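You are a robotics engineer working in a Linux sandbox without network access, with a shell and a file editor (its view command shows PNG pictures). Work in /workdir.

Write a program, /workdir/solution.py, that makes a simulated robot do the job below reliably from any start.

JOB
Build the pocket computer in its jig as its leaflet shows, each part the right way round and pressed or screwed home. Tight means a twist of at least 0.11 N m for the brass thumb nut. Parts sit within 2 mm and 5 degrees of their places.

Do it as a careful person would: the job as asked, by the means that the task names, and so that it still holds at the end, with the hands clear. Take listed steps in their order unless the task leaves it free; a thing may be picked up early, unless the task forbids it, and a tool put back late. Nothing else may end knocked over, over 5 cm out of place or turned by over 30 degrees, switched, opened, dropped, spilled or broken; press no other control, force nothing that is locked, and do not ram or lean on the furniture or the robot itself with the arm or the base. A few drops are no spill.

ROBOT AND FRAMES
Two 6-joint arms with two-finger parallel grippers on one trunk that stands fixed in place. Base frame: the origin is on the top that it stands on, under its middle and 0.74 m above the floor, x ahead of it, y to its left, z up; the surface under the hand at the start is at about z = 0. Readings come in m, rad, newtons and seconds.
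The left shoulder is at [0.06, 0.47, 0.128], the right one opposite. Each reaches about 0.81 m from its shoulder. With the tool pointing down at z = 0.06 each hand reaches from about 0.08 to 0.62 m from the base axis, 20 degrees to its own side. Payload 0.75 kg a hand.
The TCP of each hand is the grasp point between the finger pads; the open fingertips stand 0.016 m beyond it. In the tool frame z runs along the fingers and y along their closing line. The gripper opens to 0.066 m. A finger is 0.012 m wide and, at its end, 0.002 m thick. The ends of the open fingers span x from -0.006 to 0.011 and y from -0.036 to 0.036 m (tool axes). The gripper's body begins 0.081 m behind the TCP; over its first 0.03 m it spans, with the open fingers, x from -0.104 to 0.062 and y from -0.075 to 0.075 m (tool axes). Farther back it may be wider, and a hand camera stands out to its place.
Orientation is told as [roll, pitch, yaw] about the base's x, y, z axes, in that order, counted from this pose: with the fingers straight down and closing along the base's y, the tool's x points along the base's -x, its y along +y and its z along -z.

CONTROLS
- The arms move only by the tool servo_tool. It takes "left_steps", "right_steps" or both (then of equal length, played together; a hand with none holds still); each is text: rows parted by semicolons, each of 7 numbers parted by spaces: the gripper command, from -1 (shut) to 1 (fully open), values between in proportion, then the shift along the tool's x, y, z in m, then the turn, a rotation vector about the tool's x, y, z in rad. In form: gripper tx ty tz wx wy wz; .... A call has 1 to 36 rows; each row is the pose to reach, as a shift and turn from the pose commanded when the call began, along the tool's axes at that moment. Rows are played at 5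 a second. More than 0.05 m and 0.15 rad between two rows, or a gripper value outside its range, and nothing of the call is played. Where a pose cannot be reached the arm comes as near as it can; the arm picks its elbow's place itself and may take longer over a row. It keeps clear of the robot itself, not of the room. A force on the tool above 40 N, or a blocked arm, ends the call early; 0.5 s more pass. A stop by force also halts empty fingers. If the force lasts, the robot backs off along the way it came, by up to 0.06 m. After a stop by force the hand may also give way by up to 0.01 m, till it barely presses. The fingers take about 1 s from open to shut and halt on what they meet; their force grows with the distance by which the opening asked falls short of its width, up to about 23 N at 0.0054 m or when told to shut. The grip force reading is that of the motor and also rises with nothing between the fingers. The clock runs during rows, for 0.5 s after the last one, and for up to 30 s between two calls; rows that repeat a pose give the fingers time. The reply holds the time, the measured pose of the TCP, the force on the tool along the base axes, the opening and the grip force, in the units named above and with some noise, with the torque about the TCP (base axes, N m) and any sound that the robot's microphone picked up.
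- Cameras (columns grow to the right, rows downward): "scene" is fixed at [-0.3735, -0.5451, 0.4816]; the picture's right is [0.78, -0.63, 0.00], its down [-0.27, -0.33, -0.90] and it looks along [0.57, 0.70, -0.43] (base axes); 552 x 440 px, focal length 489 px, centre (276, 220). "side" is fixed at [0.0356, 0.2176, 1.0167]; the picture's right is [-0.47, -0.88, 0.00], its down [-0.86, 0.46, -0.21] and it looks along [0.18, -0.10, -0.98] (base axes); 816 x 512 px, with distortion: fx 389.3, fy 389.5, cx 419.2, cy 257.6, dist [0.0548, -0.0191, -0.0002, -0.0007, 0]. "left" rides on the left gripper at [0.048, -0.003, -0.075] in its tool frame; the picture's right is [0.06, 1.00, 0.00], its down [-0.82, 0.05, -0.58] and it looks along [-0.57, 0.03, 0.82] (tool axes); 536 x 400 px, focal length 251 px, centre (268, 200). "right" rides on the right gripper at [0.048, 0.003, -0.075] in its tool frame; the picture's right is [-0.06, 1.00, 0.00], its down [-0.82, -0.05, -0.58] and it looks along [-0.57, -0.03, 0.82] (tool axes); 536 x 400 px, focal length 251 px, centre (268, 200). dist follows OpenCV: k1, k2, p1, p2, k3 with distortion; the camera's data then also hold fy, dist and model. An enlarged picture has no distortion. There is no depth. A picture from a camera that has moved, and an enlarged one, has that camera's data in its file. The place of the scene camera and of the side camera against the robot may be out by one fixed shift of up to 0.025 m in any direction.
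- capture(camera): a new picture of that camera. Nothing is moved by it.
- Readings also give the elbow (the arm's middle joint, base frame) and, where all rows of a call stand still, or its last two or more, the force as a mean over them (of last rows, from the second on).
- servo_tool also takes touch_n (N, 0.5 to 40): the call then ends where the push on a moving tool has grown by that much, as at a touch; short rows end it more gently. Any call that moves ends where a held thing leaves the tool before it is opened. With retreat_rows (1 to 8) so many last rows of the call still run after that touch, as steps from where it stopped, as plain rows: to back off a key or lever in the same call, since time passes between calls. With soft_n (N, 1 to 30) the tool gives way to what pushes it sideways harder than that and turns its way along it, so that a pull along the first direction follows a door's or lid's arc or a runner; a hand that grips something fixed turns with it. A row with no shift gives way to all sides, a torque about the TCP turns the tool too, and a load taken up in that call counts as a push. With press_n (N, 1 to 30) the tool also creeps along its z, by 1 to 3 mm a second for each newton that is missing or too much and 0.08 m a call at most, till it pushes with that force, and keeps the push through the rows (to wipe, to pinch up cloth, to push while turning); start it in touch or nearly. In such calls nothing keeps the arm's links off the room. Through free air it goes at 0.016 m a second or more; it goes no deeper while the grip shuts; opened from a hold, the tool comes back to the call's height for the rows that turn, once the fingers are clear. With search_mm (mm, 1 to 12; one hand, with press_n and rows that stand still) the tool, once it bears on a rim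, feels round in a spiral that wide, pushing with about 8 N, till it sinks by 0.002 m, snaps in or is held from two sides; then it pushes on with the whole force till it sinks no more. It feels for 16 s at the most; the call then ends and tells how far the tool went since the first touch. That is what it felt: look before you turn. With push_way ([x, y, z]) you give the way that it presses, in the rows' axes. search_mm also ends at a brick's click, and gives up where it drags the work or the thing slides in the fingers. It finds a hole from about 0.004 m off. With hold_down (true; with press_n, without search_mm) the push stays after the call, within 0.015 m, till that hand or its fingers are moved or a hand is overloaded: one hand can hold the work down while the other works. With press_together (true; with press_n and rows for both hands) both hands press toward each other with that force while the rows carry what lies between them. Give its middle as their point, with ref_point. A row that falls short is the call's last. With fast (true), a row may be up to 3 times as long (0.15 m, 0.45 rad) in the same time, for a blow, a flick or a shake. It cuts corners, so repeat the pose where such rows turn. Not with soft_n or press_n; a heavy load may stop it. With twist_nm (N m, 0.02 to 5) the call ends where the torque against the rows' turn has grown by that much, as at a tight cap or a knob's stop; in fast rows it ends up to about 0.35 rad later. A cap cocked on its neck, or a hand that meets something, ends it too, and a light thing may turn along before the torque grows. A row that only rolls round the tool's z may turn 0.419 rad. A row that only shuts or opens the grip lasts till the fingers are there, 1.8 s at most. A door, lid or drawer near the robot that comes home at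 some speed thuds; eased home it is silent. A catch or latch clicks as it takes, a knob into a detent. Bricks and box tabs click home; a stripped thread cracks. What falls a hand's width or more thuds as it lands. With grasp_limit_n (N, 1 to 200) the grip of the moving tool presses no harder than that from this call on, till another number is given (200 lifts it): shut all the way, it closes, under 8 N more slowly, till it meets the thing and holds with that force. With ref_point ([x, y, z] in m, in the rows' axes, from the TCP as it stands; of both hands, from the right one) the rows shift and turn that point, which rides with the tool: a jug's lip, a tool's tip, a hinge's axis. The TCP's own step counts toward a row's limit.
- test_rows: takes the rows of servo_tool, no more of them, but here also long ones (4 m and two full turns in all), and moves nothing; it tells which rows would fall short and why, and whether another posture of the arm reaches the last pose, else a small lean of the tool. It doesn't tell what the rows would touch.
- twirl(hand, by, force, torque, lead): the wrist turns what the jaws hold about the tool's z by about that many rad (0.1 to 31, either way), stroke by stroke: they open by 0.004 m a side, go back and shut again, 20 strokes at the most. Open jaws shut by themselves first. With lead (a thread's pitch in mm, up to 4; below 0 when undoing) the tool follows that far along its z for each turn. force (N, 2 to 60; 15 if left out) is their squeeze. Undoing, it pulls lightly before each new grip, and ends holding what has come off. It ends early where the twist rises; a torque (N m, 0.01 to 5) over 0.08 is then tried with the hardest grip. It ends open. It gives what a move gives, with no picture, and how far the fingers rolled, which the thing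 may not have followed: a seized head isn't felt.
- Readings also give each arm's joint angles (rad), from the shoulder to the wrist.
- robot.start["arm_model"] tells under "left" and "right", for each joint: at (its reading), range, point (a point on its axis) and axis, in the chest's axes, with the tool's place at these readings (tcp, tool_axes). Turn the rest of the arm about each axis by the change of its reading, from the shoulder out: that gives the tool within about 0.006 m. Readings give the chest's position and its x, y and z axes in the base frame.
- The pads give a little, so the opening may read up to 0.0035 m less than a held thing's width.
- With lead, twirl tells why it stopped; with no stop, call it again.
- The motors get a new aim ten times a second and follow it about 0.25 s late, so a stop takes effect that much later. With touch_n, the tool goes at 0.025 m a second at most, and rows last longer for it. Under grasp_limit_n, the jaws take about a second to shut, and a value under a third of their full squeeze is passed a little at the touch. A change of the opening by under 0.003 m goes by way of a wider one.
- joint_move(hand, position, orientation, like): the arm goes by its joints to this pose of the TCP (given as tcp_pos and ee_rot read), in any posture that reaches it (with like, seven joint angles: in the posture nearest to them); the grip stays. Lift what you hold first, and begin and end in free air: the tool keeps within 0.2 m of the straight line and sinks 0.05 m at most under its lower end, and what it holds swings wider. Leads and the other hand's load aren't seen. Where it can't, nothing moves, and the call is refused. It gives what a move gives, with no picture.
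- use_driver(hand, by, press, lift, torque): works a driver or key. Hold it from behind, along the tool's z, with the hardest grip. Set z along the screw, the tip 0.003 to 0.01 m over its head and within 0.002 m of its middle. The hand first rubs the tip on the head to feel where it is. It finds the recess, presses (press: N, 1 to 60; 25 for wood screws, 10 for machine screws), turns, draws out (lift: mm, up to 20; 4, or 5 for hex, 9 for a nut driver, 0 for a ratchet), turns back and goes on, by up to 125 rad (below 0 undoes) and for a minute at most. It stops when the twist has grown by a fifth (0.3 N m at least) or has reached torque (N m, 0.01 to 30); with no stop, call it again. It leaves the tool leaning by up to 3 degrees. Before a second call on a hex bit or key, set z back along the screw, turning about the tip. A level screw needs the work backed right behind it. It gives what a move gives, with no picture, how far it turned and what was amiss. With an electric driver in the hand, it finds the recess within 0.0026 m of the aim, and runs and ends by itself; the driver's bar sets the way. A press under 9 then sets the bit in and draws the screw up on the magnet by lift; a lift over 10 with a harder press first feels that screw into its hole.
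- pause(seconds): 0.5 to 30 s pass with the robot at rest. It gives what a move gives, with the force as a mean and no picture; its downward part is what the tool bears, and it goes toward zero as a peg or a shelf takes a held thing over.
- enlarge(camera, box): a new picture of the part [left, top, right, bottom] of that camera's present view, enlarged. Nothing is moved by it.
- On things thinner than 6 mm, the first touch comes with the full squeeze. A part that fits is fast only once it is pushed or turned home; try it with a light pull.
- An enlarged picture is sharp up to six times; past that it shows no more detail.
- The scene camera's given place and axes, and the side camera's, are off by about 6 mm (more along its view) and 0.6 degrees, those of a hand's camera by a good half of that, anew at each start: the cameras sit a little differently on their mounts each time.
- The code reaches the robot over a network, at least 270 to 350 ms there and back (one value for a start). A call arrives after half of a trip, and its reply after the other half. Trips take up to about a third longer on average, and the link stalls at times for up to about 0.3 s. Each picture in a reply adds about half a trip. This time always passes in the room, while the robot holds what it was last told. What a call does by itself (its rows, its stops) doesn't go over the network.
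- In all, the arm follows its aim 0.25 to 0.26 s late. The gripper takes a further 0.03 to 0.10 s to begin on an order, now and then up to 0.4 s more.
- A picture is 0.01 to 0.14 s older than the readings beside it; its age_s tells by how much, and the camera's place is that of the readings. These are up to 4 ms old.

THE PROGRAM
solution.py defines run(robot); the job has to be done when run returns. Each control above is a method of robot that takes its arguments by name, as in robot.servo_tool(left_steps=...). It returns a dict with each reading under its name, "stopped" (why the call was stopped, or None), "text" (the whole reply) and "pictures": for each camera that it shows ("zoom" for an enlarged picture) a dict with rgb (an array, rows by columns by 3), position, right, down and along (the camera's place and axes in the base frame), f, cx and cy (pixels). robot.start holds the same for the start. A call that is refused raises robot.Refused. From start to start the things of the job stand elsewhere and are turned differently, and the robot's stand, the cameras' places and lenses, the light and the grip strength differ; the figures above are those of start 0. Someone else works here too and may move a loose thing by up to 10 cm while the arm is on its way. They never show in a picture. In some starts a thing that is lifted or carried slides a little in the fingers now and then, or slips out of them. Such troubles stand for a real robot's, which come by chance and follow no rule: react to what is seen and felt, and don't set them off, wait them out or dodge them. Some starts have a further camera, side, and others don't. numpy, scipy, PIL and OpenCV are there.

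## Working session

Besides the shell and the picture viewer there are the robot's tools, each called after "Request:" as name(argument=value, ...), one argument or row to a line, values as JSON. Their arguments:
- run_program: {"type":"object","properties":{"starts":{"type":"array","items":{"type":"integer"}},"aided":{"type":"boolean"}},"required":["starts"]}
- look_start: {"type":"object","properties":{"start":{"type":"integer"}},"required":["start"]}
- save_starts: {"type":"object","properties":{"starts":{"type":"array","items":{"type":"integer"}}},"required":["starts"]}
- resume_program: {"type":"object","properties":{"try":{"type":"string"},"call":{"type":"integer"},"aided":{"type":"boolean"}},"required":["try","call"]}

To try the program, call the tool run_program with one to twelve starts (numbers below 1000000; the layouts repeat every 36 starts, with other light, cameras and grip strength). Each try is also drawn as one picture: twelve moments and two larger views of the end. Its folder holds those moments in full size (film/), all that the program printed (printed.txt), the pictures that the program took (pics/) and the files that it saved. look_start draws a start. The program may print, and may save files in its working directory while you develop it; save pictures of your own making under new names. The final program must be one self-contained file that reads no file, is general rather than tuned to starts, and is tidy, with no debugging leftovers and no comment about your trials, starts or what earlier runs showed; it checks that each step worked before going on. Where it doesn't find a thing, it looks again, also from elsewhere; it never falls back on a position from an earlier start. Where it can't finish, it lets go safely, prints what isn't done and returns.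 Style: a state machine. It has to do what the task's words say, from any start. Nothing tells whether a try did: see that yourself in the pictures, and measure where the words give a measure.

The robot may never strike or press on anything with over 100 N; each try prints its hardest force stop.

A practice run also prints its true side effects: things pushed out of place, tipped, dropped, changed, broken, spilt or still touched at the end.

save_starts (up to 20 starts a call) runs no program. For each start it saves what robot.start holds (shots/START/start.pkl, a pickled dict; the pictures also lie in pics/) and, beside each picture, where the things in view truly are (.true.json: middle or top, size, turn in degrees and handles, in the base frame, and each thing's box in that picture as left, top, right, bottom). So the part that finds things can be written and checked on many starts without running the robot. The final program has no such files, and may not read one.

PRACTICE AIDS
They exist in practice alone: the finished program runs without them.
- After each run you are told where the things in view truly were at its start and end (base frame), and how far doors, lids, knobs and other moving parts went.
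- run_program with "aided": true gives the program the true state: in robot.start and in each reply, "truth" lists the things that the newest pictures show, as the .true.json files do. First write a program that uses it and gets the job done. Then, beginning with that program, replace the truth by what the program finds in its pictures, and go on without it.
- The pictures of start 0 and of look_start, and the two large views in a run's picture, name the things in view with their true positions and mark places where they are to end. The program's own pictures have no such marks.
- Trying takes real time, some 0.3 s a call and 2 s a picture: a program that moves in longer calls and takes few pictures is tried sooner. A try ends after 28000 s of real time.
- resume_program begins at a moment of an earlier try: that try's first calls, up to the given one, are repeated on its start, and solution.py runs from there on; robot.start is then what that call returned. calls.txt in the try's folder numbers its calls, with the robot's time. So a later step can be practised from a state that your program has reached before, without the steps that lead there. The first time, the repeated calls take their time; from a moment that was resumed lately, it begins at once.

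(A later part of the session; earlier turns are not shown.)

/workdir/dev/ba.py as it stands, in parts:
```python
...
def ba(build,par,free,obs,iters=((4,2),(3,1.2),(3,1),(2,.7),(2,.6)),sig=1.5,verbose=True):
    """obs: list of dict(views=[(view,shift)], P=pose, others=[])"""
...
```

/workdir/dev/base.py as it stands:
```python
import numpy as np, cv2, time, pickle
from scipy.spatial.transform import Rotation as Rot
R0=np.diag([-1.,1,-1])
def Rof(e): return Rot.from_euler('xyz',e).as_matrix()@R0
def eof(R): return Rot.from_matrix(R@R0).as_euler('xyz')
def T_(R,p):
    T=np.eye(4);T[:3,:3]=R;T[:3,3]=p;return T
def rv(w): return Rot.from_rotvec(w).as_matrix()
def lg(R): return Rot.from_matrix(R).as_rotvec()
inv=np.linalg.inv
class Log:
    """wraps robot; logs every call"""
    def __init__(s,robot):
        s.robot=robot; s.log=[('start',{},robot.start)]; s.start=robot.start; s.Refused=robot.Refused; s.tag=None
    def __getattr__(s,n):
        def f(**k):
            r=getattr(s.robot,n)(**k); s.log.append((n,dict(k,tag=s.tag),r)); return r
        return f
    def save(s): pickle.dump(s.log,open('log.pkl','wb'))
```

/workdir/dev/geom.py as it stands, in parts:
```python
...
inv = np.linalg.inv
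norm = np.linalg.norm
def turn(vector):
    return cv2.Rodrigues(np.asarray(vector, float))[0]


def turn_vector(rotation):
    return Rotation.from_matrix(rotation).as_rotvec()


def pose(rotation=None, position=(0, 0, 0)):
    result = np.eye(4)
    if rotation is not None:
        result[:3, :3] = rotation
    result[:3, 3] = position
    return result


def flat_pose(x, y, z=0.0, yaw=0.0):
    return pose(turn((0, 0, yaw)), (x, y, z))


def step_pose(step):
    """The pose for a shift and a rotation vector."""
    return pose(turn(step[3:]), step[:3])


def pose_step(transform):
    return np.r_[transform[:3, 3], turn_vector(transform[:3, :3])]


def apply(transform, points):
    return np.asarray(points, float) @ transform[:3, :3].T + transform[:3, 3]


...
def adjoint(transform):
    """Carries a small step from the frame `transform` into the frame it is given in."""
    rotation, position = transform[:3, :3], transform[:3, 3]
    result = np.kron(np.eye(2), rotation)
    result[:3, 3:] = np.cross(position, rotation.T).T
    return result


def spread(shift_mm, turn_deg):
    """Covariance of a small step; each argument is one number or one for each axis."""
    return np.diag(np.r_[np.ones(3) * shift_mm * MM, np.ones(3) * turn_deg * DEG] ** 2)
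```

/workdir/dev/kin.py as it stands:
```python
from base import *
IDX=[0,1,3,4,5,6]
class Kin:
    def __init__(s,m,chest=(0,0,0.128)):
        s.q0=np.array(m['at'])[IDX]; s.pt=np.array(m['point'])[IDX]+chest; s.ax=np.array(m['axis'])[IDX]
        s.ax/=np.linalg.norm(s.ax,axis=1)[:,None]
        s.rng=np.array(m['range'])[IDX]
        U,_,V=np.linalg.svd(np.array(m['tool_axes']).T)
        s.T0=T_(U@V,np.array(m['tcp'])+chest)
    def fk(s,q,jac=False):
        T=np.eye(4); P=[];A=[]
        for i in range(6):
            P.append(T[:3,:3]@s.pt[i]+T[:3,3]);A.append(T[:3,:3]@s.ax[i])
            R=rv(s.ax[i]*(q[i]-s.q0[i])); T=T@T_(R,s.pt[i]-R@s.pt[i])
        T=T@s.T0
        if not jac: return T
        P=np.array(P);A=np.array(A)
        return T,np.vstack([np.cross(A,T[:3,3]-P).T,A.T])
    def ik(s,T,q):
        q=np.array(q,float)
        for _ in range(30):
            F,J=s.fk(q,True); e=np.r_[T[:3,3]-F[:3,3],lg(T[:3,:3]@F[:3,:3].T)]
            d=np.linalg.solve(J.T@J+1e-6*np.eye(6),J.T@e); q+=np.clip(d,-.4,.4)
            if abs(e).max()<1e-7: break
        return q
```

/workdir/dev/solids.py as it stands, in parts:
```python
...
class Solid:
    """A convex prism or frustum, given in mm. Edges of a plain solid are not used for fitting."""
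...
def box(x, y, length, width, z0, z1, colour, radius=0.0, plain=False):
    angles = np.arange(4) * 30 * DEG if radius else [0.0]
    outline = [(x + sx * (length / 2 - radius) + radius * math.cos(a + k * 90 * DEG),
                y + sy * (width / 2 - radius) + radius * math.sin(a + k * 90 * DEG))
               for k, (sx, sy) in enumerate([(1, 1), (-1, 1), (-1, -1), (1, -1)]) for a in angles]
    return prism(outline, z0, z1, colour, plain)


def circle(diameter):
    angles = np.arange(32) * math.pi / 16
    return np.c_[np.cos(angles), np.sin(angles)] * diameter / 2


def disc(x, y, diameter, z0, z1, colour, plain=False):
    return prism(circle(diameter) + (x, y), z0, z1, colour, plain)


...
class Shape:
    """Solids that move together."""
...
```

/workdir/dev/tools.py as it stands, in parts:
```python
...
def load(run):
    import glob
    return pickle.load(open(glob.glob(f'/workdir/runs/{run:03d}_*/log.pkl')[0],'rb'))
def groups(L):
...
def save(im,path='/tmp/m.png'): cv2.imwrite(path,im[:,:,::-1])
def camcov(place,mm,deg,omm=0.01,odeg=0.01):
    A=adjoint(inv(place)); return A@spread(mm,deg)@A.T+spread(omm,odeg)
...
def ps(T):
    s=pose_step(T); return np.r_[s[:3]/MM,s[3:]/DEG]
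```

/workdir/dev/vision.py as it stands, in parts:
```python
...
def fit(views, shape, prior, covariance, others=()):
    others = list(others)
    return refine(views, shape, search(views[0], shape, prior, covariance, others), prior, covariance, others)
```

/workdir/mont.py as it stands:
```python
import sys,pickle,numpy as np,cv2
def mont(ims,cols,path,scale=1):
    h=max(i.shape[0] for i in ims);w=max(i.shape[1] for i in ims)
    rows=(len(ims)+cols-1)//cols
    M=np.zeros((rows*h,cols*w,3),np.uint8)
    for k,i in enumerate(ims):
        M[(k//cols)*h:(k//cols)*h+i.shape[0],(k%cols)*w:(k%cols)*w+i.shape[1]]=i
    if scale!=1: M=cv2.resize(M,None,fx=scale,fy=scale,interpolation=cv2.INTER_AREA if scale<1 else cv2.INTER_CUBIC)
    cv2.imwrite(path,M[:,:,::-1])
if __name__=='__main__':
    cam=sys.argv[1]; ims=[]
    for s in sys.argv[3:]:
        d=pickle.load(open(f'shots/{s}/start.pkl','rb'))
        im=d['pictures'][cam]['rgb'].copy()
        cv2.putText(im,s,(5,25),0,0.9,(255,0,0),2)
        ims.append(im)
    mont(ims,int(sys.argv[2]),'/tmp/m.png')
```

View /tmp/m.png

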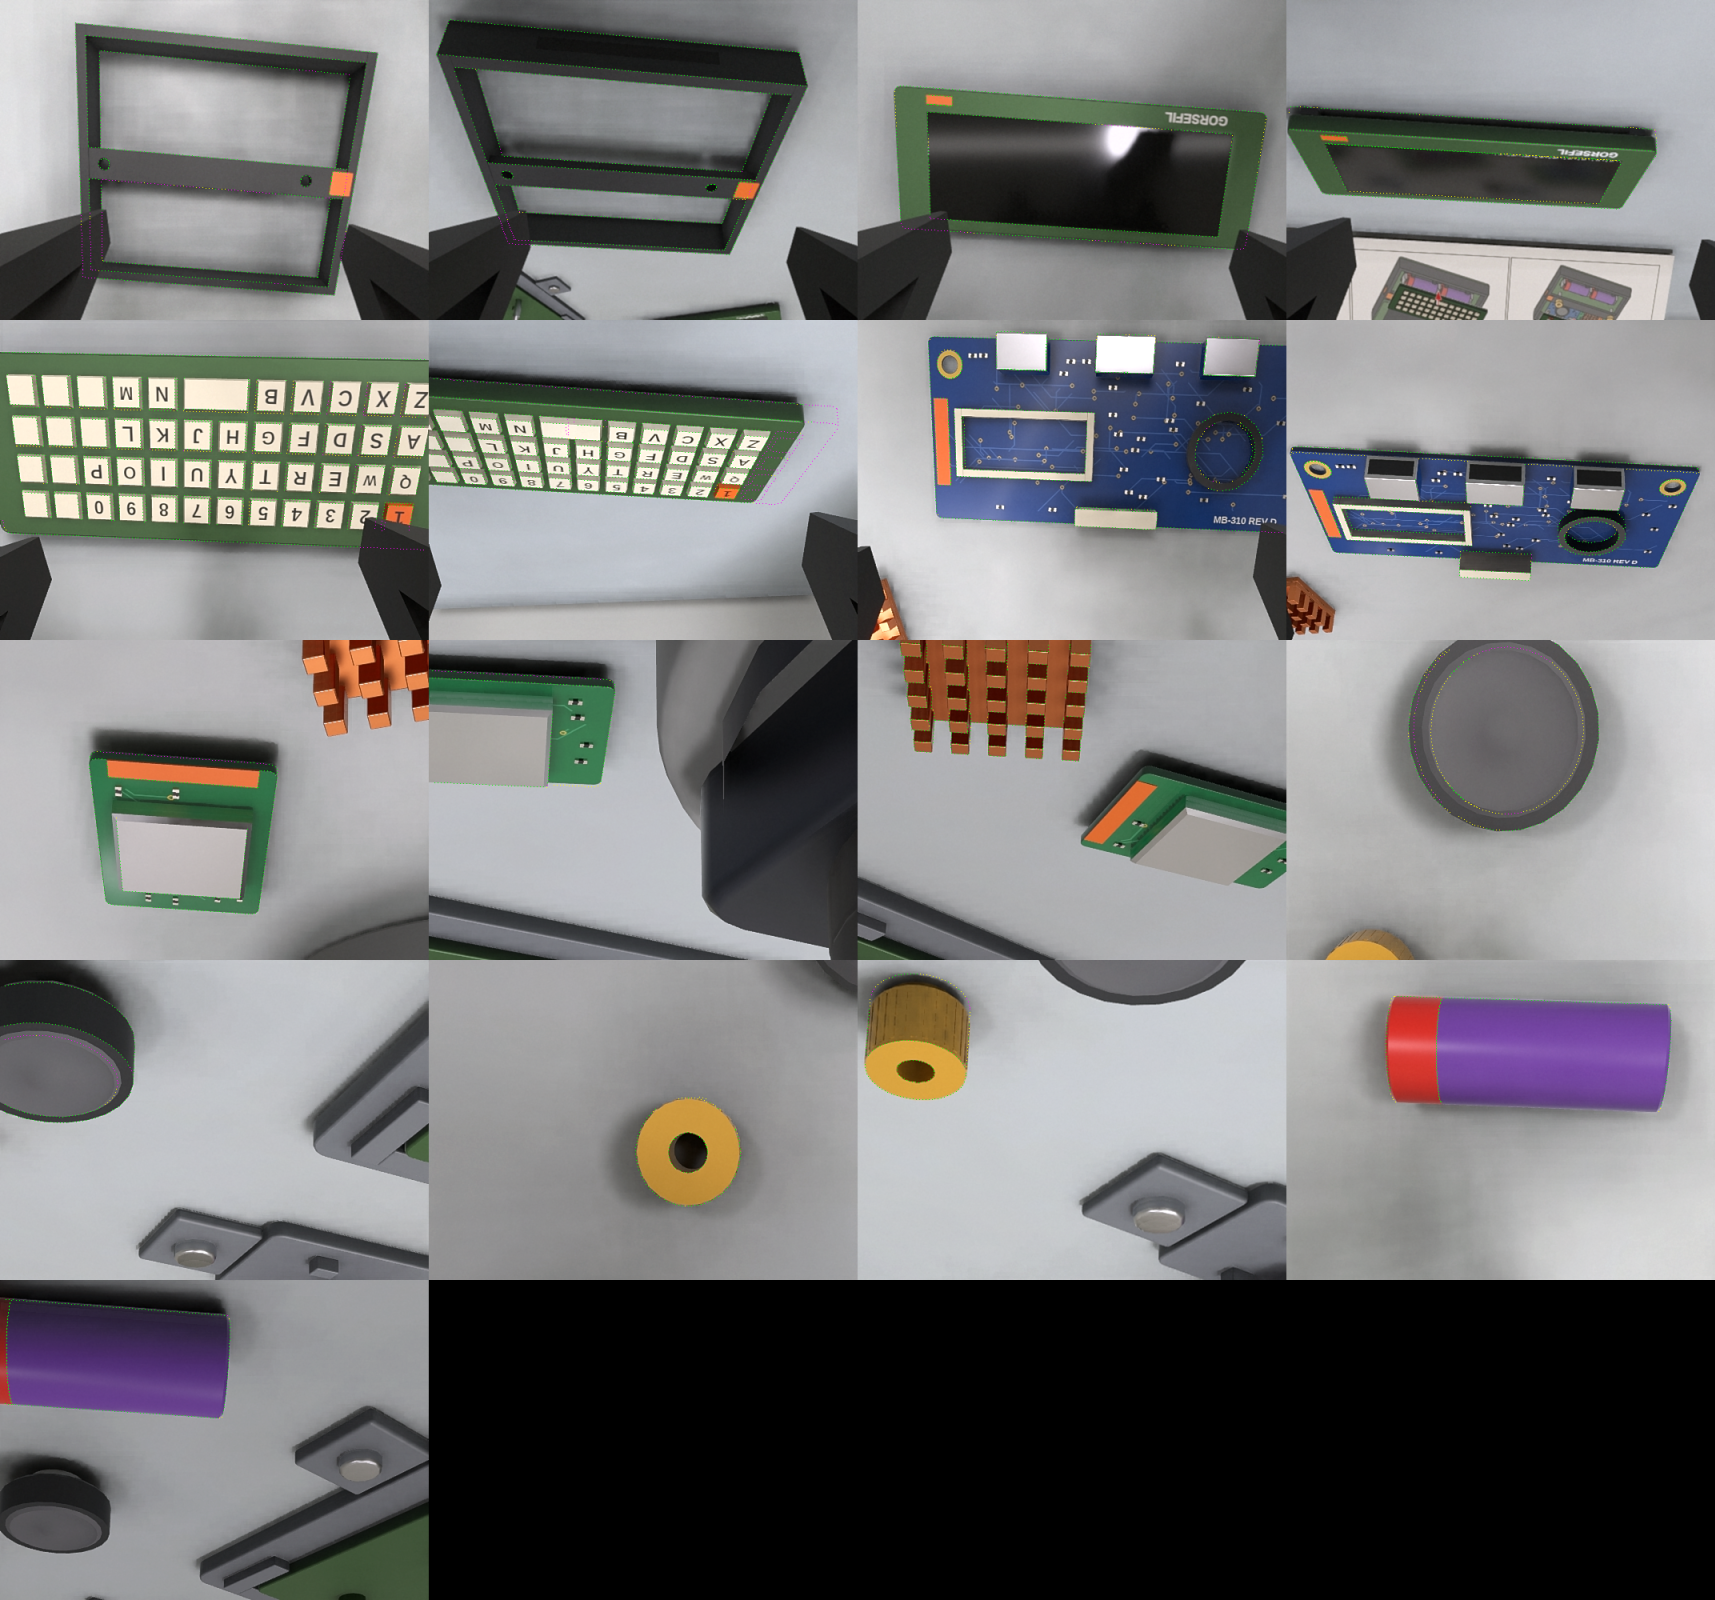

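```bash
cd /workdir
cat > dev/models.py <<'E'
from solids import *

# ---------------------------------------------------------------------------- the kit
# Shapes are in mm with z = 0 at their foot. Seen as on the leaflet, x points right and y away.

SIDES = (-1, 1)
QUADRANTS = ((1, 1), (-1, 1), (-1, -1), (1, -1))
STUDS = (-62, 48)


def jig_shape():
    """The jig with the back shell in it."""
    solids = [box(0, 0, 176, 154, 0, 5, "jig", 5), box(0, 0, 150, 128, 5, 8.9, "green", 2.5),
              box(0, -33, 116, 25, 8.9, 10.9, "black")]
    solids += [box(x, -33, 11.2, 14.4, 10.9, 11, "red") for x in (-8.5, 47.5)]
    for a in SIDES:
        solids += [box(99 * a, 0, 22, 24, 0, 3.8, "jig"), disc(100 * a, 0, 8.6, 3.8, 6.4, "metal", plain=True),
                   disc(50 * a, 48, 8, 8.9, 12.9, "green"), disc(50 * a, 12, 8, 8.9, 12.9, "green"),
                   disc(50 * a, 48, 3.6, 12.9, 20, "jig", plain=True)]
    for a, b in QUADRANTS:
        solids += [box(78.6 * a, 59.6 * b, 6, 22, 5, 7.9, "jig"), box(67.6 * a, 67.6 * b, 16, 6, 5, 7.9, "jig")]
        solids += [box(x * a, -33 + 11.15 * b, 5.8, 2.8, 10.9, 20.3, "black") for x in (10, 46)]
    for x in (-56, 0, 56):
        solids += [box(x, -33, 5, 13, 10.9, 23, "black", plain=True), box(x, -33, 1.9, 12.3, 23, 26.1, "metal")]
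    for x in STUDS:
        solids += [disc(x, 0, 6, 8.9, 25, "green", plain=True), disc(x, 0, 5.1, 25, 39, "metal"),
                   Solid([(x + a, b, 39) for a, b in circle(5.1)], [(x + a, b, 41) for a, b in circle(3.1)], "metal")]
    return Shape(solids)
E
cat > solution.py <<'E'
import sys,json; sys.path.insert(0,'/workdir/dev')
from kin import *
def run(robot):
    t0=time.time()
    robot=Log(robot); rng=np.random.default_rng(1)
    jig=None
    import glob
    K={h:Kin(robot.start['arm_model'][h]) for h in('left','right')}
    C={};Q={}
    def jm(h,p,e):
        r=robot.joint_move(hand=h,position=list(p),orientation=list(e),like=robot.log[-1][2].get(h+'_joint angles',robot.start[h+'_joint angles']))
        C[h]=T_(Rof(e),p); Q[h]=K[h].ik(C[h],np.array(r[h+'_joint angles'])[IDX])
    def mv(h,q,g=1):
        n=1
        while True:
            Ts=[C[h]]+[K[h].fk(Q[h]+(q-Q[h])*k/n) for k in range(1,n+1)]
            if all(np.linalg.norm((inv(a)@b)[:3,3])<.045 and np.linalg.norm(lg((inv(a)@b)[:3,:3]))<.14 for a,b in zip(Ts,Ts[1:])): break
            n+=1
        Ts=Ts[1:]+[Ts[-1]]*2
        while Ts:
            part,Ts=Ts[:36],Ts[36:]
            rows=[[g,*(inv(C[h])@T)[:3,3],*lg((inv(C[h])@T)[:3,:3])] for T in part]
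            r=robot.servo_tool(**{h+'_steps':';'.join(' '.join(f'{v:.6f}' for v in r) for r in rows)}); C[h]=part[-1]
            if r['stopped']: print(r['stopped'])
        Q[h]=q; robot.log[-1][1]['qc']=q
    park={'left':[0.3,0.42,0.22],'right':[0.3,-0.42,0.25]}
    for h in K: jm(h,park[h],[0,0,0])
    for h,sg in(('left',1),('right',-1)):
        qp=Q[h].copy(); poses=[]
        while len(poses)<22:
            az=rng.uniform(-2.6,2.6); inc=rng.uniform(0,.8); D=rng.uniform(.17,.36)
            R=rv([0,0,az])@rv([rng.uniform(-.25,.25),0,0])@rv([0,-(inc-.3),0])@R0
            ray=R@np.array([-np.sin(.3),0,np.cos(.3)])
            p=np.array([.245,0,0.01])+rng.uniform(-.03,.03,3)*[1,1,0]-D*ray-R@np.array([.048,0,-.075])
            if not(.09<p[2]<.25 and .17<p[0]<.34 and sg*p[1]>-.05): continue
            b=p-.12*R[:,2]
            if np.hypot(*b[:2])<.2 or b[0]>.38: continue
            a=np.arctan2(p[1]-.47*sg,p[0]-.06); q0=qp.copy(); q0[0]=-a*sg; q0[5]=qp[5]
            T=T_(R,p); q=K[h].ik(T_(rv([0,0,az])@R0,p),np.r_[q0[:5],q0[0]+sg*az if h=='left' else q0[0]-az]); q=K[h].ik(T,q)
            q[5]=(q[5]+np.pi)%(2*np.pi)-np.pi
            if np.abs(K[h].fk(q)-T).max()>1e-4 or q[2]<.5 or abs(q[5])>2.9 or not .5<q[4]<2.1 or abs(q[3])>1: continue
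            poses.append(q)
        poses.sort(key=lambda q:q[5]); poses=poses[::2]+poses[1::2][::-1]
        for q in poses:
            mv(h,q); robot.tag='cal'; robot.capture(camera=h)
        mv(h,qp)
        for g in(1,0.2,-0.5,-1):
            mv(h,qp,g);mv(h,qp,g); robot.tag=f'fing{g}'; robot.capture(camera=h); w=230 if g>0 else 110
            robot.enlarge(camera=h,box=[int(272-w/2),int(170-w*.373),int(272+w/2),int(170+w*.373)])
    robot.save(); print(t0,time.time())
E
```

```text
(no output)
```

Request:
run_program(
  starts=[7,13,26],
)

```text
start 7: the program ran to its end; ended at 169 s after 124 calls; force stops 0; side effects: none; picture: runs/007_start7/film.png
truly, at the start (base frame, m): main board middle [0.037, -0.196, 0.005], turned -154.0 degrees; round speaker middle [0.308, -0.143, 0.006], turned -58.0 degrees; middle frame middle [0.132, 0.224, 0.012], turned 63.0 degrees; processor module middle [0.092, -0.041, 0.004], turned 112.0 degrees; copper heat sink middle [0.085, -0.103, 0.005], turned 42.0 degrees; lithium cell middle [0.398, -0.043, 0.012], turned -2.0 degrees; lithium cell middle [0.249, -0.171, 0.009], turned -55.0 degrees; brass thumb nut middle [0.353, -0.151, 0.006], turned 57.0 degrees; brass thumb nut middle [0.231, -0.398, 0.006], turned -145.0 degrees; screen unit middle [0.378, 0.204, 0.006], turned -94.0 degrees; keyboard unit middle [0.48, -0.24, 0.006], turned -106.0 degrees; yellow banana plug middle [0.241, -0.458, 0.006], turned -1.0 degrees; black banana plug middle [0.305, -0.483, 0.006], turned -1.0 degrees; red banana plug middle [0.175, -0.438, 0.006], turned -1.0 degrees; dock leaflet middle [0.448, 0.745, 0.133], turned -90.0 degrees; scorched board middle [0.25, 0.605, 0.008], turned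 -97.0 degrees
truly, at the end (base frame, m): main board middle [0.037, -0.196, 0.005], turned -154.0 degrees; round speaker middle [0.308, -0.143, 0.006], turned -58.0 degrees; middle frame middle [0.132, 0.224, 0.012], turned 63.0 degrees; processor module middle [0.092, -0.041, 0.004], turned 112.0 degrees; copper heat sink middle [0.085, -0.103, 0.005], turned 42.0 degrees; lithium cell middle [0.398, -0.043, 0.012], turned -2.0 degrees; lithium cell middle [0.249, -0.171, 0.009], turned -55.0 degrees; brass thumb nut middle [0.353, -0.151, 0.006], turned 57.0 degrees; brass thumb nut middle [0.231, -0.398, 0.006], turned -145.0 degrees; screen unit middle [0.378, 0.204, 0.006], turned -94.0 degrees; keyboard unit middle [0.48, -0.24, 0.006], turned -106.0 degrees; black banana plug middle [0.305, -0.483, 0.006], turned -1.0 degrees; yellow banana plug middle [0.241, -0.458, 0.006], turned -1.0 degrees; red banana plug middle [0.175, -0.438, 0.006], turned -1.0 degrees; scorched board middle [0.25, 0.605, 0.008], turned -97.0 degrees; green banana plug middle [0.274, -0.628, 0.006], turned -1.0 degrees
1798030651.7280731 1798030842.595608

start 13: the program ran to its end; ended at 174 s after 124 calls; force stops 0; side effects: none; picture: runs/007_start13/film.png
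truly, at the start (base frame, m): main board middle [0.208, -0.177, 0.005], turned -98.0 degrees; round speaker middle [0.11, -0.201, 0.006], turned -8.0 degrees; middle frame middle [0.198, 0.27, 0.012], turned -16.0 degrees; processor module middle [0.331, -0.349, 0.004], turned 152.0 degrees; copper heat sink middle [0.074, -0.283, 0.005], turned -37.0 degrees; lithium cell middle [0.418, -0.054, 0.009], turned -128.0 degrees; lithium cell middle [0.419, 0.326, 0.009], turned -73.0 degrees; brass thumb nut middle [0.184, -0.262, 0.006], turned 175.0 degrees; brass thumb nut middle [0.305, -0.126, 0.006], turned 33.0 degrees; screen unit middle [0.365, 0.201, 0.006], turned 102.0 degrees; keyboard unit middle [0.389, -0.22, 0.006], turned -103.0 degrees; back shell middle [0.245, 0.0, 0.023], turned -90.0 degrees; pocket computer leaflet middle [0.566, -0.006, 0.133], turned -88.0 degrees; yellow banana plug middle [0.241, -0.458, 0.006], turned -1.0 degrees; red banana plug middle [0.175, -0.438, 0.006], turned -1.0 degrees; black banana plug middle [0.305, -0.483, 0.006], turned -1.0 degrees
truly, at the end (base frame, m): main board middle [0.208, -0.177, 0.005], turned -98.0 degrees; round speaker middle [0.11, -0.201, 0.006], turned -8.0 degrees; middle frame middle [0.198, 0.27, 0.012], turned -16.0 degrees; processor module middle [0.331, -0.349, 0.004], turned 152.0 degrees; copper heat sink middle [0.074, -0.283, 0.005], turned -37.0 degrees; lithium cell middle [0.418, -0.054, 0.009], turned -128.0 degrees; lithium cell middle [0.419, 0.326, 0.009], turned -73.0 degrees; brass thumb nut middle [0.184, -0.262, 0.006], turned 175.0 degrees; brass thumb nut middle [0.305, -0.126, 0.006], turned 33.0 degrees; screen unit middle [0.365, 0.201, 0.006], turned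 102.0 degrees; keyboard unit middle [0.389, -0.22, 0.006], turned -103.0 degrees; black banana plug middle [0.305, -0.483, 0.006], turned -1.0 degrees; yellow banana plug middle [0.241, -0.458, 0.006], turned -1.0 degrees; red banana plug middle [0.175, -0.438, 0.006], turned -1.0 degrees; scorched board middle [0.25, 0.605, 0.008], turned -97.0 degrees; green banana plug middle [0.274, -0.628, 0.006], turned -1.0 degrees
1798030652.8786886 1798030845.947482

start 26: the program ran to its end; ended at 184 s after 124 calls; force stops 0; side effects: none; picture: runs/007_start26/film.png
truly, at the start (base frame, m): main board middle [0.195, -0.168, 0.005], turned -160.0 degrees; round speaker middle [0.441, -0.099, 0.006], turned 48.0 degrees; middle frame middle [0.192, 0.247, 0.012], turned 119.0 degrees; processor module middle [0.246, -0.324, 0.004], turned -90.0 degrees; copper heat sink middle [0.147, -0.02, 0.005], turned 90.0 degrees; lithium cell middle [0.368, -0.211, 0.009], turned 79.0 degrees; lithium cell middle [0.329, -0.142, 0.009], turned -104.0 degrees; brass thumb nut middle [0.116, -0.305, 0.006], turned 108.0 degrees; brass thumb nut middle [0.092, -0.07, 0.006], turned 165.0 degrees; screen unit middle [0.379, 0.253, 0.006], turned 105.0 degrees; keyboard unit middle [0.349, -0.339, 0.006], turned 50.0 degrees; back shell middle [0.245, 0.0, 0.023], turned -90.0 degrees; pocket computer leaflet middle [0.585, -0.042, 0.133], turned -90.0 degrees; yellow banana plug middle [0.241, -0.458, 0.006], turned -1.0 degrees; black banana plug middle [0.305, -0.483, 0.006], turned -1.0 degrees; red banana plug middle [0.175, -0.438, 0.006], turned -1.0 degrees
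truly, at the end (base frame, m): main board middle [0.195, -0.168, 0.005], turned -160.0 degrees; round speaker middle [0.441, -0.099, 0.006], turned 48.0 degrees; middle frame middle [0.192, 0.247, 0.012], turned 119.0 degrees; processor module middle [0.246, -0.324, 0.004], turned -90.0 degrees; copper heat sink middle [0.147, -0.02, 0.005], turned 90.0 degrees; lithium cell middle [0.368, -0.211, 0.009], turned 79.0 degrees; lithium cell middle [0.329, -0.142, 0.009], turned -104.0 degrees; brass thumb nut middle [0.116, -0.305, 0.006], turned 108.0 degrees; brass thumb nut middle [0.092, -0.07, 0.006], turned 165.0 degrees; screen unit middle [0.379, 0.253, 0.006], turned 105.0 degrees; keyboard unit middle [0.349, -0.339, 0.006], turned 50.0 degrees; black banana plug middle [0.305, -0.483, 0.006], turned -1.0 degrees; yellow banana plug middle [0.241, -0.458, 0.006], turned -1.0 degrees; red banana plug middle [0.175, -0.438, 0.006], turned -1.0 degrees; scorched board middle [0.25, 0.605, 0.008], turned -97.0 degrees; green banana plug middle [0.274, -0.628, 0.006], turned -1.0 degrees
1798030651.7294426 1798030851.8791947
```

```bash
cd /workdir/dev; ls ../runs
cat > c1.py <<'E'
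from tools import *
from models import *
import kin
J=jig_shape(); W=flat_pose(.245,0,0,-90*DEG)
out={}
for s in (7,13,26):
    L=pickle.load(open(f'/workdir/runs/007_start{s}/log.pkl','rb'))
    for g in groups(L):
        if g['tag']!='cal': continue
        h=g['hand']; P=inv(g['T'])@W
        F=fit(g['views'],J,P,camcov(P,6,4))
        F=fit(g['views'],J,F.place,camcov(P,3,1))
        n,k,r=L[g['i']-1]
        K=kin.Kin(L[0][2]['arm_model'][h]); T=kin.T_(kin.Rof(r[h+'_ee_rot']),r[h+'_tcp_pos'])
        out.setdefault((s,h),dict(model=L[0][2]['arm_model'][h],obs=[]))['obs'].append(dict(Tc=g['T'],P=F.place,cov=F.covariance,sup=F.support,cnt=F.count,q=np.array(r[h+'_joint angles'])[kin.IDX],qc=k['qc'],T=T,white=g['white']))
for k,v in out.items(): print(k,np.array([o['sup'] for o in v['obs']]))
pickle.dump(out,open('cal.pkl','wb'))
for k in((7,'right'),(13,'left')):
  for o in out[k]['obs'][:11]: print(o['q'],ps(inv(o['Tc'])@W@inv(o['P'])),round(o['sup'],2))
E
time python3 c1.py
```

```text
003_start7
004_start7
005_start7
006_start7
007_start13
007_start26
007_start7
(7, 'left') [0.98 0.96 0.89 0.99 0.96 0.87 0.97 0.86 0.9  0.91 0.97 0.93 0.9  0.84 0.91 0.98 0.97 0.86 0.92 0.9  0.87 0.99]
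(7, 'right') [0.97 0.91 1.   0.99 0.94 0.94 0.95 0.95 0.97 0.92 0.93 0.95 0.93 0.85 0.9  0.9  0.97 0.92 0.86 0.94 0.97 0.98]
(13, 'left') [0.98 0.99 0.9  0.99 0.92 0.87 0.96 0.83 0.93 0.91 1.   0.97 0.91 0.89 0.92 0.99 0.98 0.82 0.94 0.9  0.89 0.95]
(13, 'right') [0.98 0.85 0.97 0.99 0.96 0.92 0.92 0.9  0.94 0.87 0.95 0.93 0.94 0.87 0.85 0.87 0.94 0.88 0.83 0.93 0.96 0.99]
(26, 'left') [0.96 0.95 0.89 0.98 0.92 0.86 0.95 0.83 0.93 0.91 0.98 0.95 0.91 0.89 0.92 0.99 0.98 0.82 0.91 0.87 0.85 0.95]
(26, 'right') [0.98 0.89 0.97 0.96 0.93 0.97 0.97 0.96 0.98 0.96 0.92 0.96 0.91 0.87 0.91 0.95 0.96 0.93 0.93 0.94 0.97 0.94]
[ 1.27  0.48  1.2  -0.13  1.47 -2.84] [-11.31  -2.68   2.1    2.64   5.82  -1.25] 0.97
[ 1.07  0.43  1.4   0.21  1.23 -1.21] [-2.52  4.12 13.39  3.22  0.9  -5.93] 0.91
[ 0.75  0.04  1.67  0.43  1.29 -1.02] [-0.01 -2.09 12.47  2.66  0.33 -5.96] 1.0
[ 1.26  0.35  1.17 -0.09  1.67 -0.43] [ 4.2   6.51 12.71  0.18 -2.25 -5.75] 0.99
[ 1.24 -0.02  2.09 -0.12  0.62 -0.13] [ 4.77  3.27 12.94 -1.63  2.48 -7.51] 0.94
[ 1.15  0.2   1.7   0.08  0.92 -0.06] [ 5.15 -0.35 12.36 -1.6   1.11 -7.38] 0.94
[1.16 0.33 1.35 0.09 1.41 0.21] [ 6.23 -1.9  13.19 -2.91 -0.74 -6.24] 0.95
[1.18 0.64 1.01 0.01 1.5  0.77] [ 8.43 -5.81 10.08 -4.74  0.57 -4.74] 0.95
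[1.   0.52 1.02 0.27 1.63 1.  ] [ 5.96 -9.31 13.3  -4.84  0.93 -3.73] 0.97
[ 1.24  0.51  1.21 -0.1   1.43  1.02] [ 7.71 -6.09  8.03 -5.19  1.88 -4.25] 0.92
[ 1.28  0.75  0.81 -0.09  1.75  1.82] [  3.64 -11.08   3.58  -4.65   4.05  -0.88] 0.93
[ 0.79  0.13  1.74  0.48  1.14 -1.62] [-1.49 -2.14  1.28  3.   -3.41  3.31] 0.98
[ 0.75  0.17  1.71  0.53  1.23 -1.15] [-2.71 -4.25  1.55  3.21 -1.97  4.02] 0.99
[ 1.01  0.27  1.61  0.28  1.17 -1.03] [-1.36 -1.88  0.84  2.83 -1.82  4.4 ] 0.9
[ 0.84 -0.09  1.93  0.43  1.03 -0.88] [-1.33 -3.92  0.65  2.49 -1.94  4.74] 0.99
[ 0.91  0.38  1.25  0.29  1.46 -0.72] [-2.35 -3.45  2.04  2.39 -0.42  4.16] 0.92
[ 1.16  0.68  1.01  0.12  1.51 -0.53] [-2.67 -0.41  0.85  2.13  0.11  4.41] 0.87
[ 1.17  0.36  1.25  0.03  1.47 -0.17] [-3.6  -1.51  1.2   0.89  0.73  5.02] 0.96
[ 1.24  0.59  1.11 -0.11  1.53  0.03] [-3.77 -0.94  0.08  0.1   0.96  4.9 ] 0.83
[1.16 0.42 1.41 0.09 1.21 0.46] [-3.13 -4.23  1.39 -0.96 -0.17  5.46] 0.93
[1.16 0.73 0.54 0.17 2.06 1.06] [-6.03 -6.18  2.18 -2.3   0.8   2.65] 0.91
[1.07 0.68 0.56 0.27 1.91 2.45] [-0.38 -8.4   2.85 -2.55 -2.9   0.65] 1.0
real	0m20.960s
user	0m39.790s
sys	0m0.731s
```

```bash
cd /workdir/dev; cat > c2.py <<'E'
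from tools import *
import kin
from scipy.optimize import least_squares
D=pickle.load(open('cal.pkl','rb')); W=flat_pose(.245,0,0,-90*DEG)
def grav(K,q):
    T,J=K.fk(q,True); A=J[3:].T
    # joint points
    M=np.eye(4);P=[]
    for i in range(6):
        P.append(apply(M,K.pt[i])); R=turn(K.ax[i]*(q[i]-K.q0[i])); M=M@pose(R,K.pt[i]-R@K.pt[i])
    P=np.array(P)
    masses=[(1,.8,(P[1]+P[2])*.5),(2,.32,P[2]*.65+P[4]*.35),(3,.41,P[2]*.2+P[4]*.8),(4,.12,P[4]*.8+T[:3,3]*.2),(5,.6,apply(T,[-.01,0,-.1]))]
    return np.array([sum(m*A[i]@np.cross(c-P[i],[0,0,-9.81]) for l,m,c in masses if l>=i) for i in range(6)])
for key,d in D.items():
    K=kin.Kin(d['model']); obs=d['obs']
    X0=inv(obs[0]['T'])@obs[0]['Tc']
    X0=pose(turn(np.mean([turn_vector((inv(o['T'])@o['Tc'])[:3,:3]) for o in obs],0)),np.mean([(inv(o['T'])@o['Tc'])[:3,3] for o in obs],0))
    prev=None
    for o in obs:
        o['qf']=K.ik(o['Tc']@inv(X0),o['q']); o['g']=grav(K,o['qf']); o['dir']=np.sign(o['q']-prev) if prev is not None else np.zeros(6); prev=o['q']
        o['Li']=inv(np.linalg.cholesky(o['cov']*4+adjoint(inv(o['P']))@spread(.1,.02)@adjoint(inv(o['P'])).T))
    def res(x,raw=False):
        r=[]
        for o in obs:
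            q=o['qf']+x[:6]*DEG+x[12:18]*DEG*o['g']+x[18:24]*DEG*o['dir']+x[24:30]*DEG*np.tanh(o['g']/.05)
            C=K.fk(q)@X0@step_pose(x[6:12]*np.r_[[MM]*3,[DEG]*3])
            Wj=W@step_pose(x[30:36]*np.r_[[MM]*3,[DEG]*3])
            if raw:
                Tt=Wj@inv(o['P'])@inv(X0); Tp=C@inv(X0); r.append(np.r_[(Tt-Tp)[:3,3]/MM,turn_vector(Tt[:3,:3]@Tp[:3,:3].T)/DEG])
            else: r.append(o['Li']@pose_step(inv(o['P'])@inv(C)@Wj))
        return np.array(r)
    print(key,'X0',ps(X0))
    for name,sg in (('off+he',[3]*6+[4]*3+[.5]*3+[0]*18+[.5,.5,.01,.01,.01,.3]),('+grav',[3]*6+[4]*3+[.5]*3+[0,1,1,3,3,0]+[0]*12+[.5,.5,.01,.01,.01,.3]),('+back',[3]*6+[4]*3+[.5]*3+[0,1,1,3,3,0]+[.5]*6+[0,0,0,.5,.5,.5]+[.5,.5,.01,.01,.01,.3])):
        sg=np.array(sg,float); on=sg>0
        def full(y): x=np.zeros(36); x[on]=y; return x
        s=least_squares(lambda y:np.r_[res(full(y)).ravel(),y/sg[on]],np.zeros(on.sum()),max_nfev=8); x=full(s.x)
        print(' ',name,'chi',np.sqrt(np.mean(res(x)**2)).round(2),'rms',np.sqrt((res(x,True)**2).mean(0)))
        if name!='off+he': print('      off',x[:6],'he',x[6:12],'g',x[13:17],*(('dir',x[18:24],'sg',x[27:30]) if name=='+back' else ()))
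E
time python3 c2.py
```

```text
(7, 'left') X0 [ 48.31  -2.14 -74.15 -28.13 -26.47  83.6 ]
  off+he chi 0.71 rms [0.59 0.45 0.57 0.14 0.21 0.04]
  +grav chi 0.67 rms [0.57 0.45 0.57 0.15 0.2  0.04]
      off [-0.78 -0.31  0.2   1.61  1.2  -0.01] he [-1.79  1.18 -4.38 -0.08 -0.05 -0.  ] g [ 0.01 -0.02 -0.   -0.19]
  +back chi 0.62 rms [0.52 0.4  0.56 0.14 0.18 0.05]
      off [-0.79 -0.26 -0.02  1.61  1.23 -0.03] he [-1.74  1.14 -4.66 -0.13 -0.05 -0.01] g [ 0.01  0.03  0.19 -0.26] dir [ 0.01 -0.01 -0.01  0.01  0.   -0.02] sg [-0.05  0.01 -0.11]
(7, 'right') X0 [ 48.21   2.85 -74.61 -26.84 -28.54  90.17]
  off+he chi 0.67 rms [0.55 0.24 0.39 0.08 0.19 0.05]
  +grav chi 0.67 rms [0.54 0.26 0.38 0.08 0.18 0.04]
      off [ 1.99  0.66  0.21 -4.6  -1.62 -2.39] he [ 1.79 -0.58  6.04 -0.39  0.07 -0.06] g [-0.03 -0.1  -0.23  0.04]
  +back chi 0.64 rms [0.61 0.26 0.38 0.08 0.19 0.04]
      off [ 1.98  0.8   0.19 -4.59 -1.61 -2.35] he [ 1.81 -0.45  5.69 -0.4   0.07 -0.06] g [-0.04 -0.12 -0.21 -0.12] dir [-0.01  0.01  0.01 -0.01  0.01 -0.02] sg [-0.02  0.01 -0.22]
(13, 'left') X0 [ 47.71  -2.14 -73.96 -28.07 -26.45  83.57]
  off+he chi 0.58 rms [0.42 0.27 0.4  0.11 0.15 0.02]
  +grav chi 0.58 rms [0.4  0.32 0.4  0.11 0.14 0.03]
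      off [ 1.15  0.47 -0.28 -3.37  0.54 -2.25] he [-4.11 -2.52  0.17  0.05  0.02  0.16] g [-0.03 -0.01 -0.19 -0.02]
  +back chi 0.57 rms [0.38 0.31 0.4  0.11 0.13 0.03]
      off [ 1.15  0.49 -0.29 -3.37  0.56 -2.26] he [-4.09 -2.52  0.09  0.04  0.02  0.16] g [-0.03 -0.01 -0.11 -0.01] dir [-0.   -0.   -0.    0.    0.   -0.02] sg [-0.01  0.    0.06]
(13, 'right') X0 [ 48.16   3.1  -74.58 -26.86 -28.51  90.18]
  off+he chi 0.66 rms [0.5  0.41 0.37 0.1  0.19 0.04]
  +grav chi 0.63 rms [0.5  0.44 0.37 0.11 0.2  0.04]
      off [-1.23  0.49 -0.01  0.87  2.47  1.14] he [ 2.6   2.12 -0.6  -0.29 -0.06 -0.04] g [-0.04 -0.1  -0.34 -0.  ]
  +back chi 0.59 rms [0.51 0.38 0.37 0.1  0.18 0.03]
      off [-1.23  0.7  -0.08  0.9   2.46  1.2 ] he [ 2.6   2.32 -1.09 -0.3  -0.06 -0.04] g [-0.06 -0.11 -0.3  -0.22] dir [-0.01  0.02  0.03 -0.    0.02 -0.01] sg [-0.02  0.01 -0.08]
(26, 'left') X0 [ 48.53  -3.46 -73.87 -28.13 -26.51  83.53]
  off+he chi 0.71 rms [0.55 0.38 0.46 0.14 0.16 0.05]
  +grav chi 0.71 rms [0.55 0.43 0.45 0.15 0.14 0.05]
      off [ 0.51  0.78 -0.32 -2.62  0.5  -1.  ] he [ 0.92 -1.87 -0.83  0.17 -0.03  0.  ] g [-0.06  0.03 -0.74 -0.3 ]
  +back chi 0.69 rms [0.55 0.45 0.46 0.15 0.14 0.05]
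      off [ 0.5   0.9  -0.3  -2.62  0.53 -1.02] he [ 0.91 -1.86 -0.86  0.16 -0.02  0.  ] g [-0.07  0.   -0.72 -0.47] dir [ 0.   -0.    0.    0.01 -0.01 -0.01] sg [-0.    0.03  0.09]
(26, 'right') X0 [ 47.76   2.61 -74.55 -26.84 -28.49  90.11]
  off+he chi 0.74 rms [0.51 0.42 0.48 0.15 0.16 0.04]
  +grav chi 0.8 rms [0.52 0.44 0.49 0.16 0.16 0.05]
      off [ 2.5  -0.27  0.67 -3.31 -3.41  0.87] he [ 3.27 -6.17  0.71 -0.32 -0.12 -0.11] g [ 0.04 -0.19  0.51  0.12]
  +back chi 0.78 rms [0.49 0.44 0.47 0.15 0.16 0.05]
      off [ 2.51 -0.4   1.01 -3.32 -3.45  0.84] he [ 3.26 -6.31  0.93 -0.33 -0.13 -0.11] g [ 0.04 -0.26  0.37  0.14] dir [ 0.    0.01  0.   -0.    0.02  0.03] sg [0.02 0.01 0.01]
real	0m11.616s
user	0m11.668s
sys	0m0.055s
```

```bash
cd /workdir/dev
python3 -c "
from tools import *
L=pickle.load(open('/workdir/runs/007_start7/log.pkl','rb'))
G=[g for g in groups(L) if g['tag'].startswith('fing')]
def gm(i,s=1.45): 
    i=cv2.resize((255*(i/255.)**.5).astype(np.uint8),None,fx=s,fy=s,interpolation=cv2.INTER_CUBIC)
    for x in range(0,536,50): cv2.putText(i,str(x),(int(x*s),10),0,.35,(255,0,0)); i[:14,int(x*s)]=(255,0,0)
    for y in range(0,400,50): cv2.putText(i,str(y),(0,int(y*s)),0,.35,(255,0,0)); i[int(y*s),:14]=(255,0,0)
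    return i
for g in G: print(g['tag'],g['hand'],L[g['i']-1][2][g['hand']+'_grip_width'])
mont([gm(G[0]['pics'][0]['rgb']),gm(G[3]['pics'][0]['rgb']),gm(G[1]['pics'][0]['rgb']),gm(G[2]['pics'][1]['rgb'])],2,'/tmp/m.png')
"
```

```text
fing1 left 0.0659
fing0.2 left 0.04
fing-0.5 left 0.016
fing-1 left 0.0
fing1 right 0.0659
fing0.2 right 0.04
fing-0.5 right 0.017
fing-1 right 0.0
```

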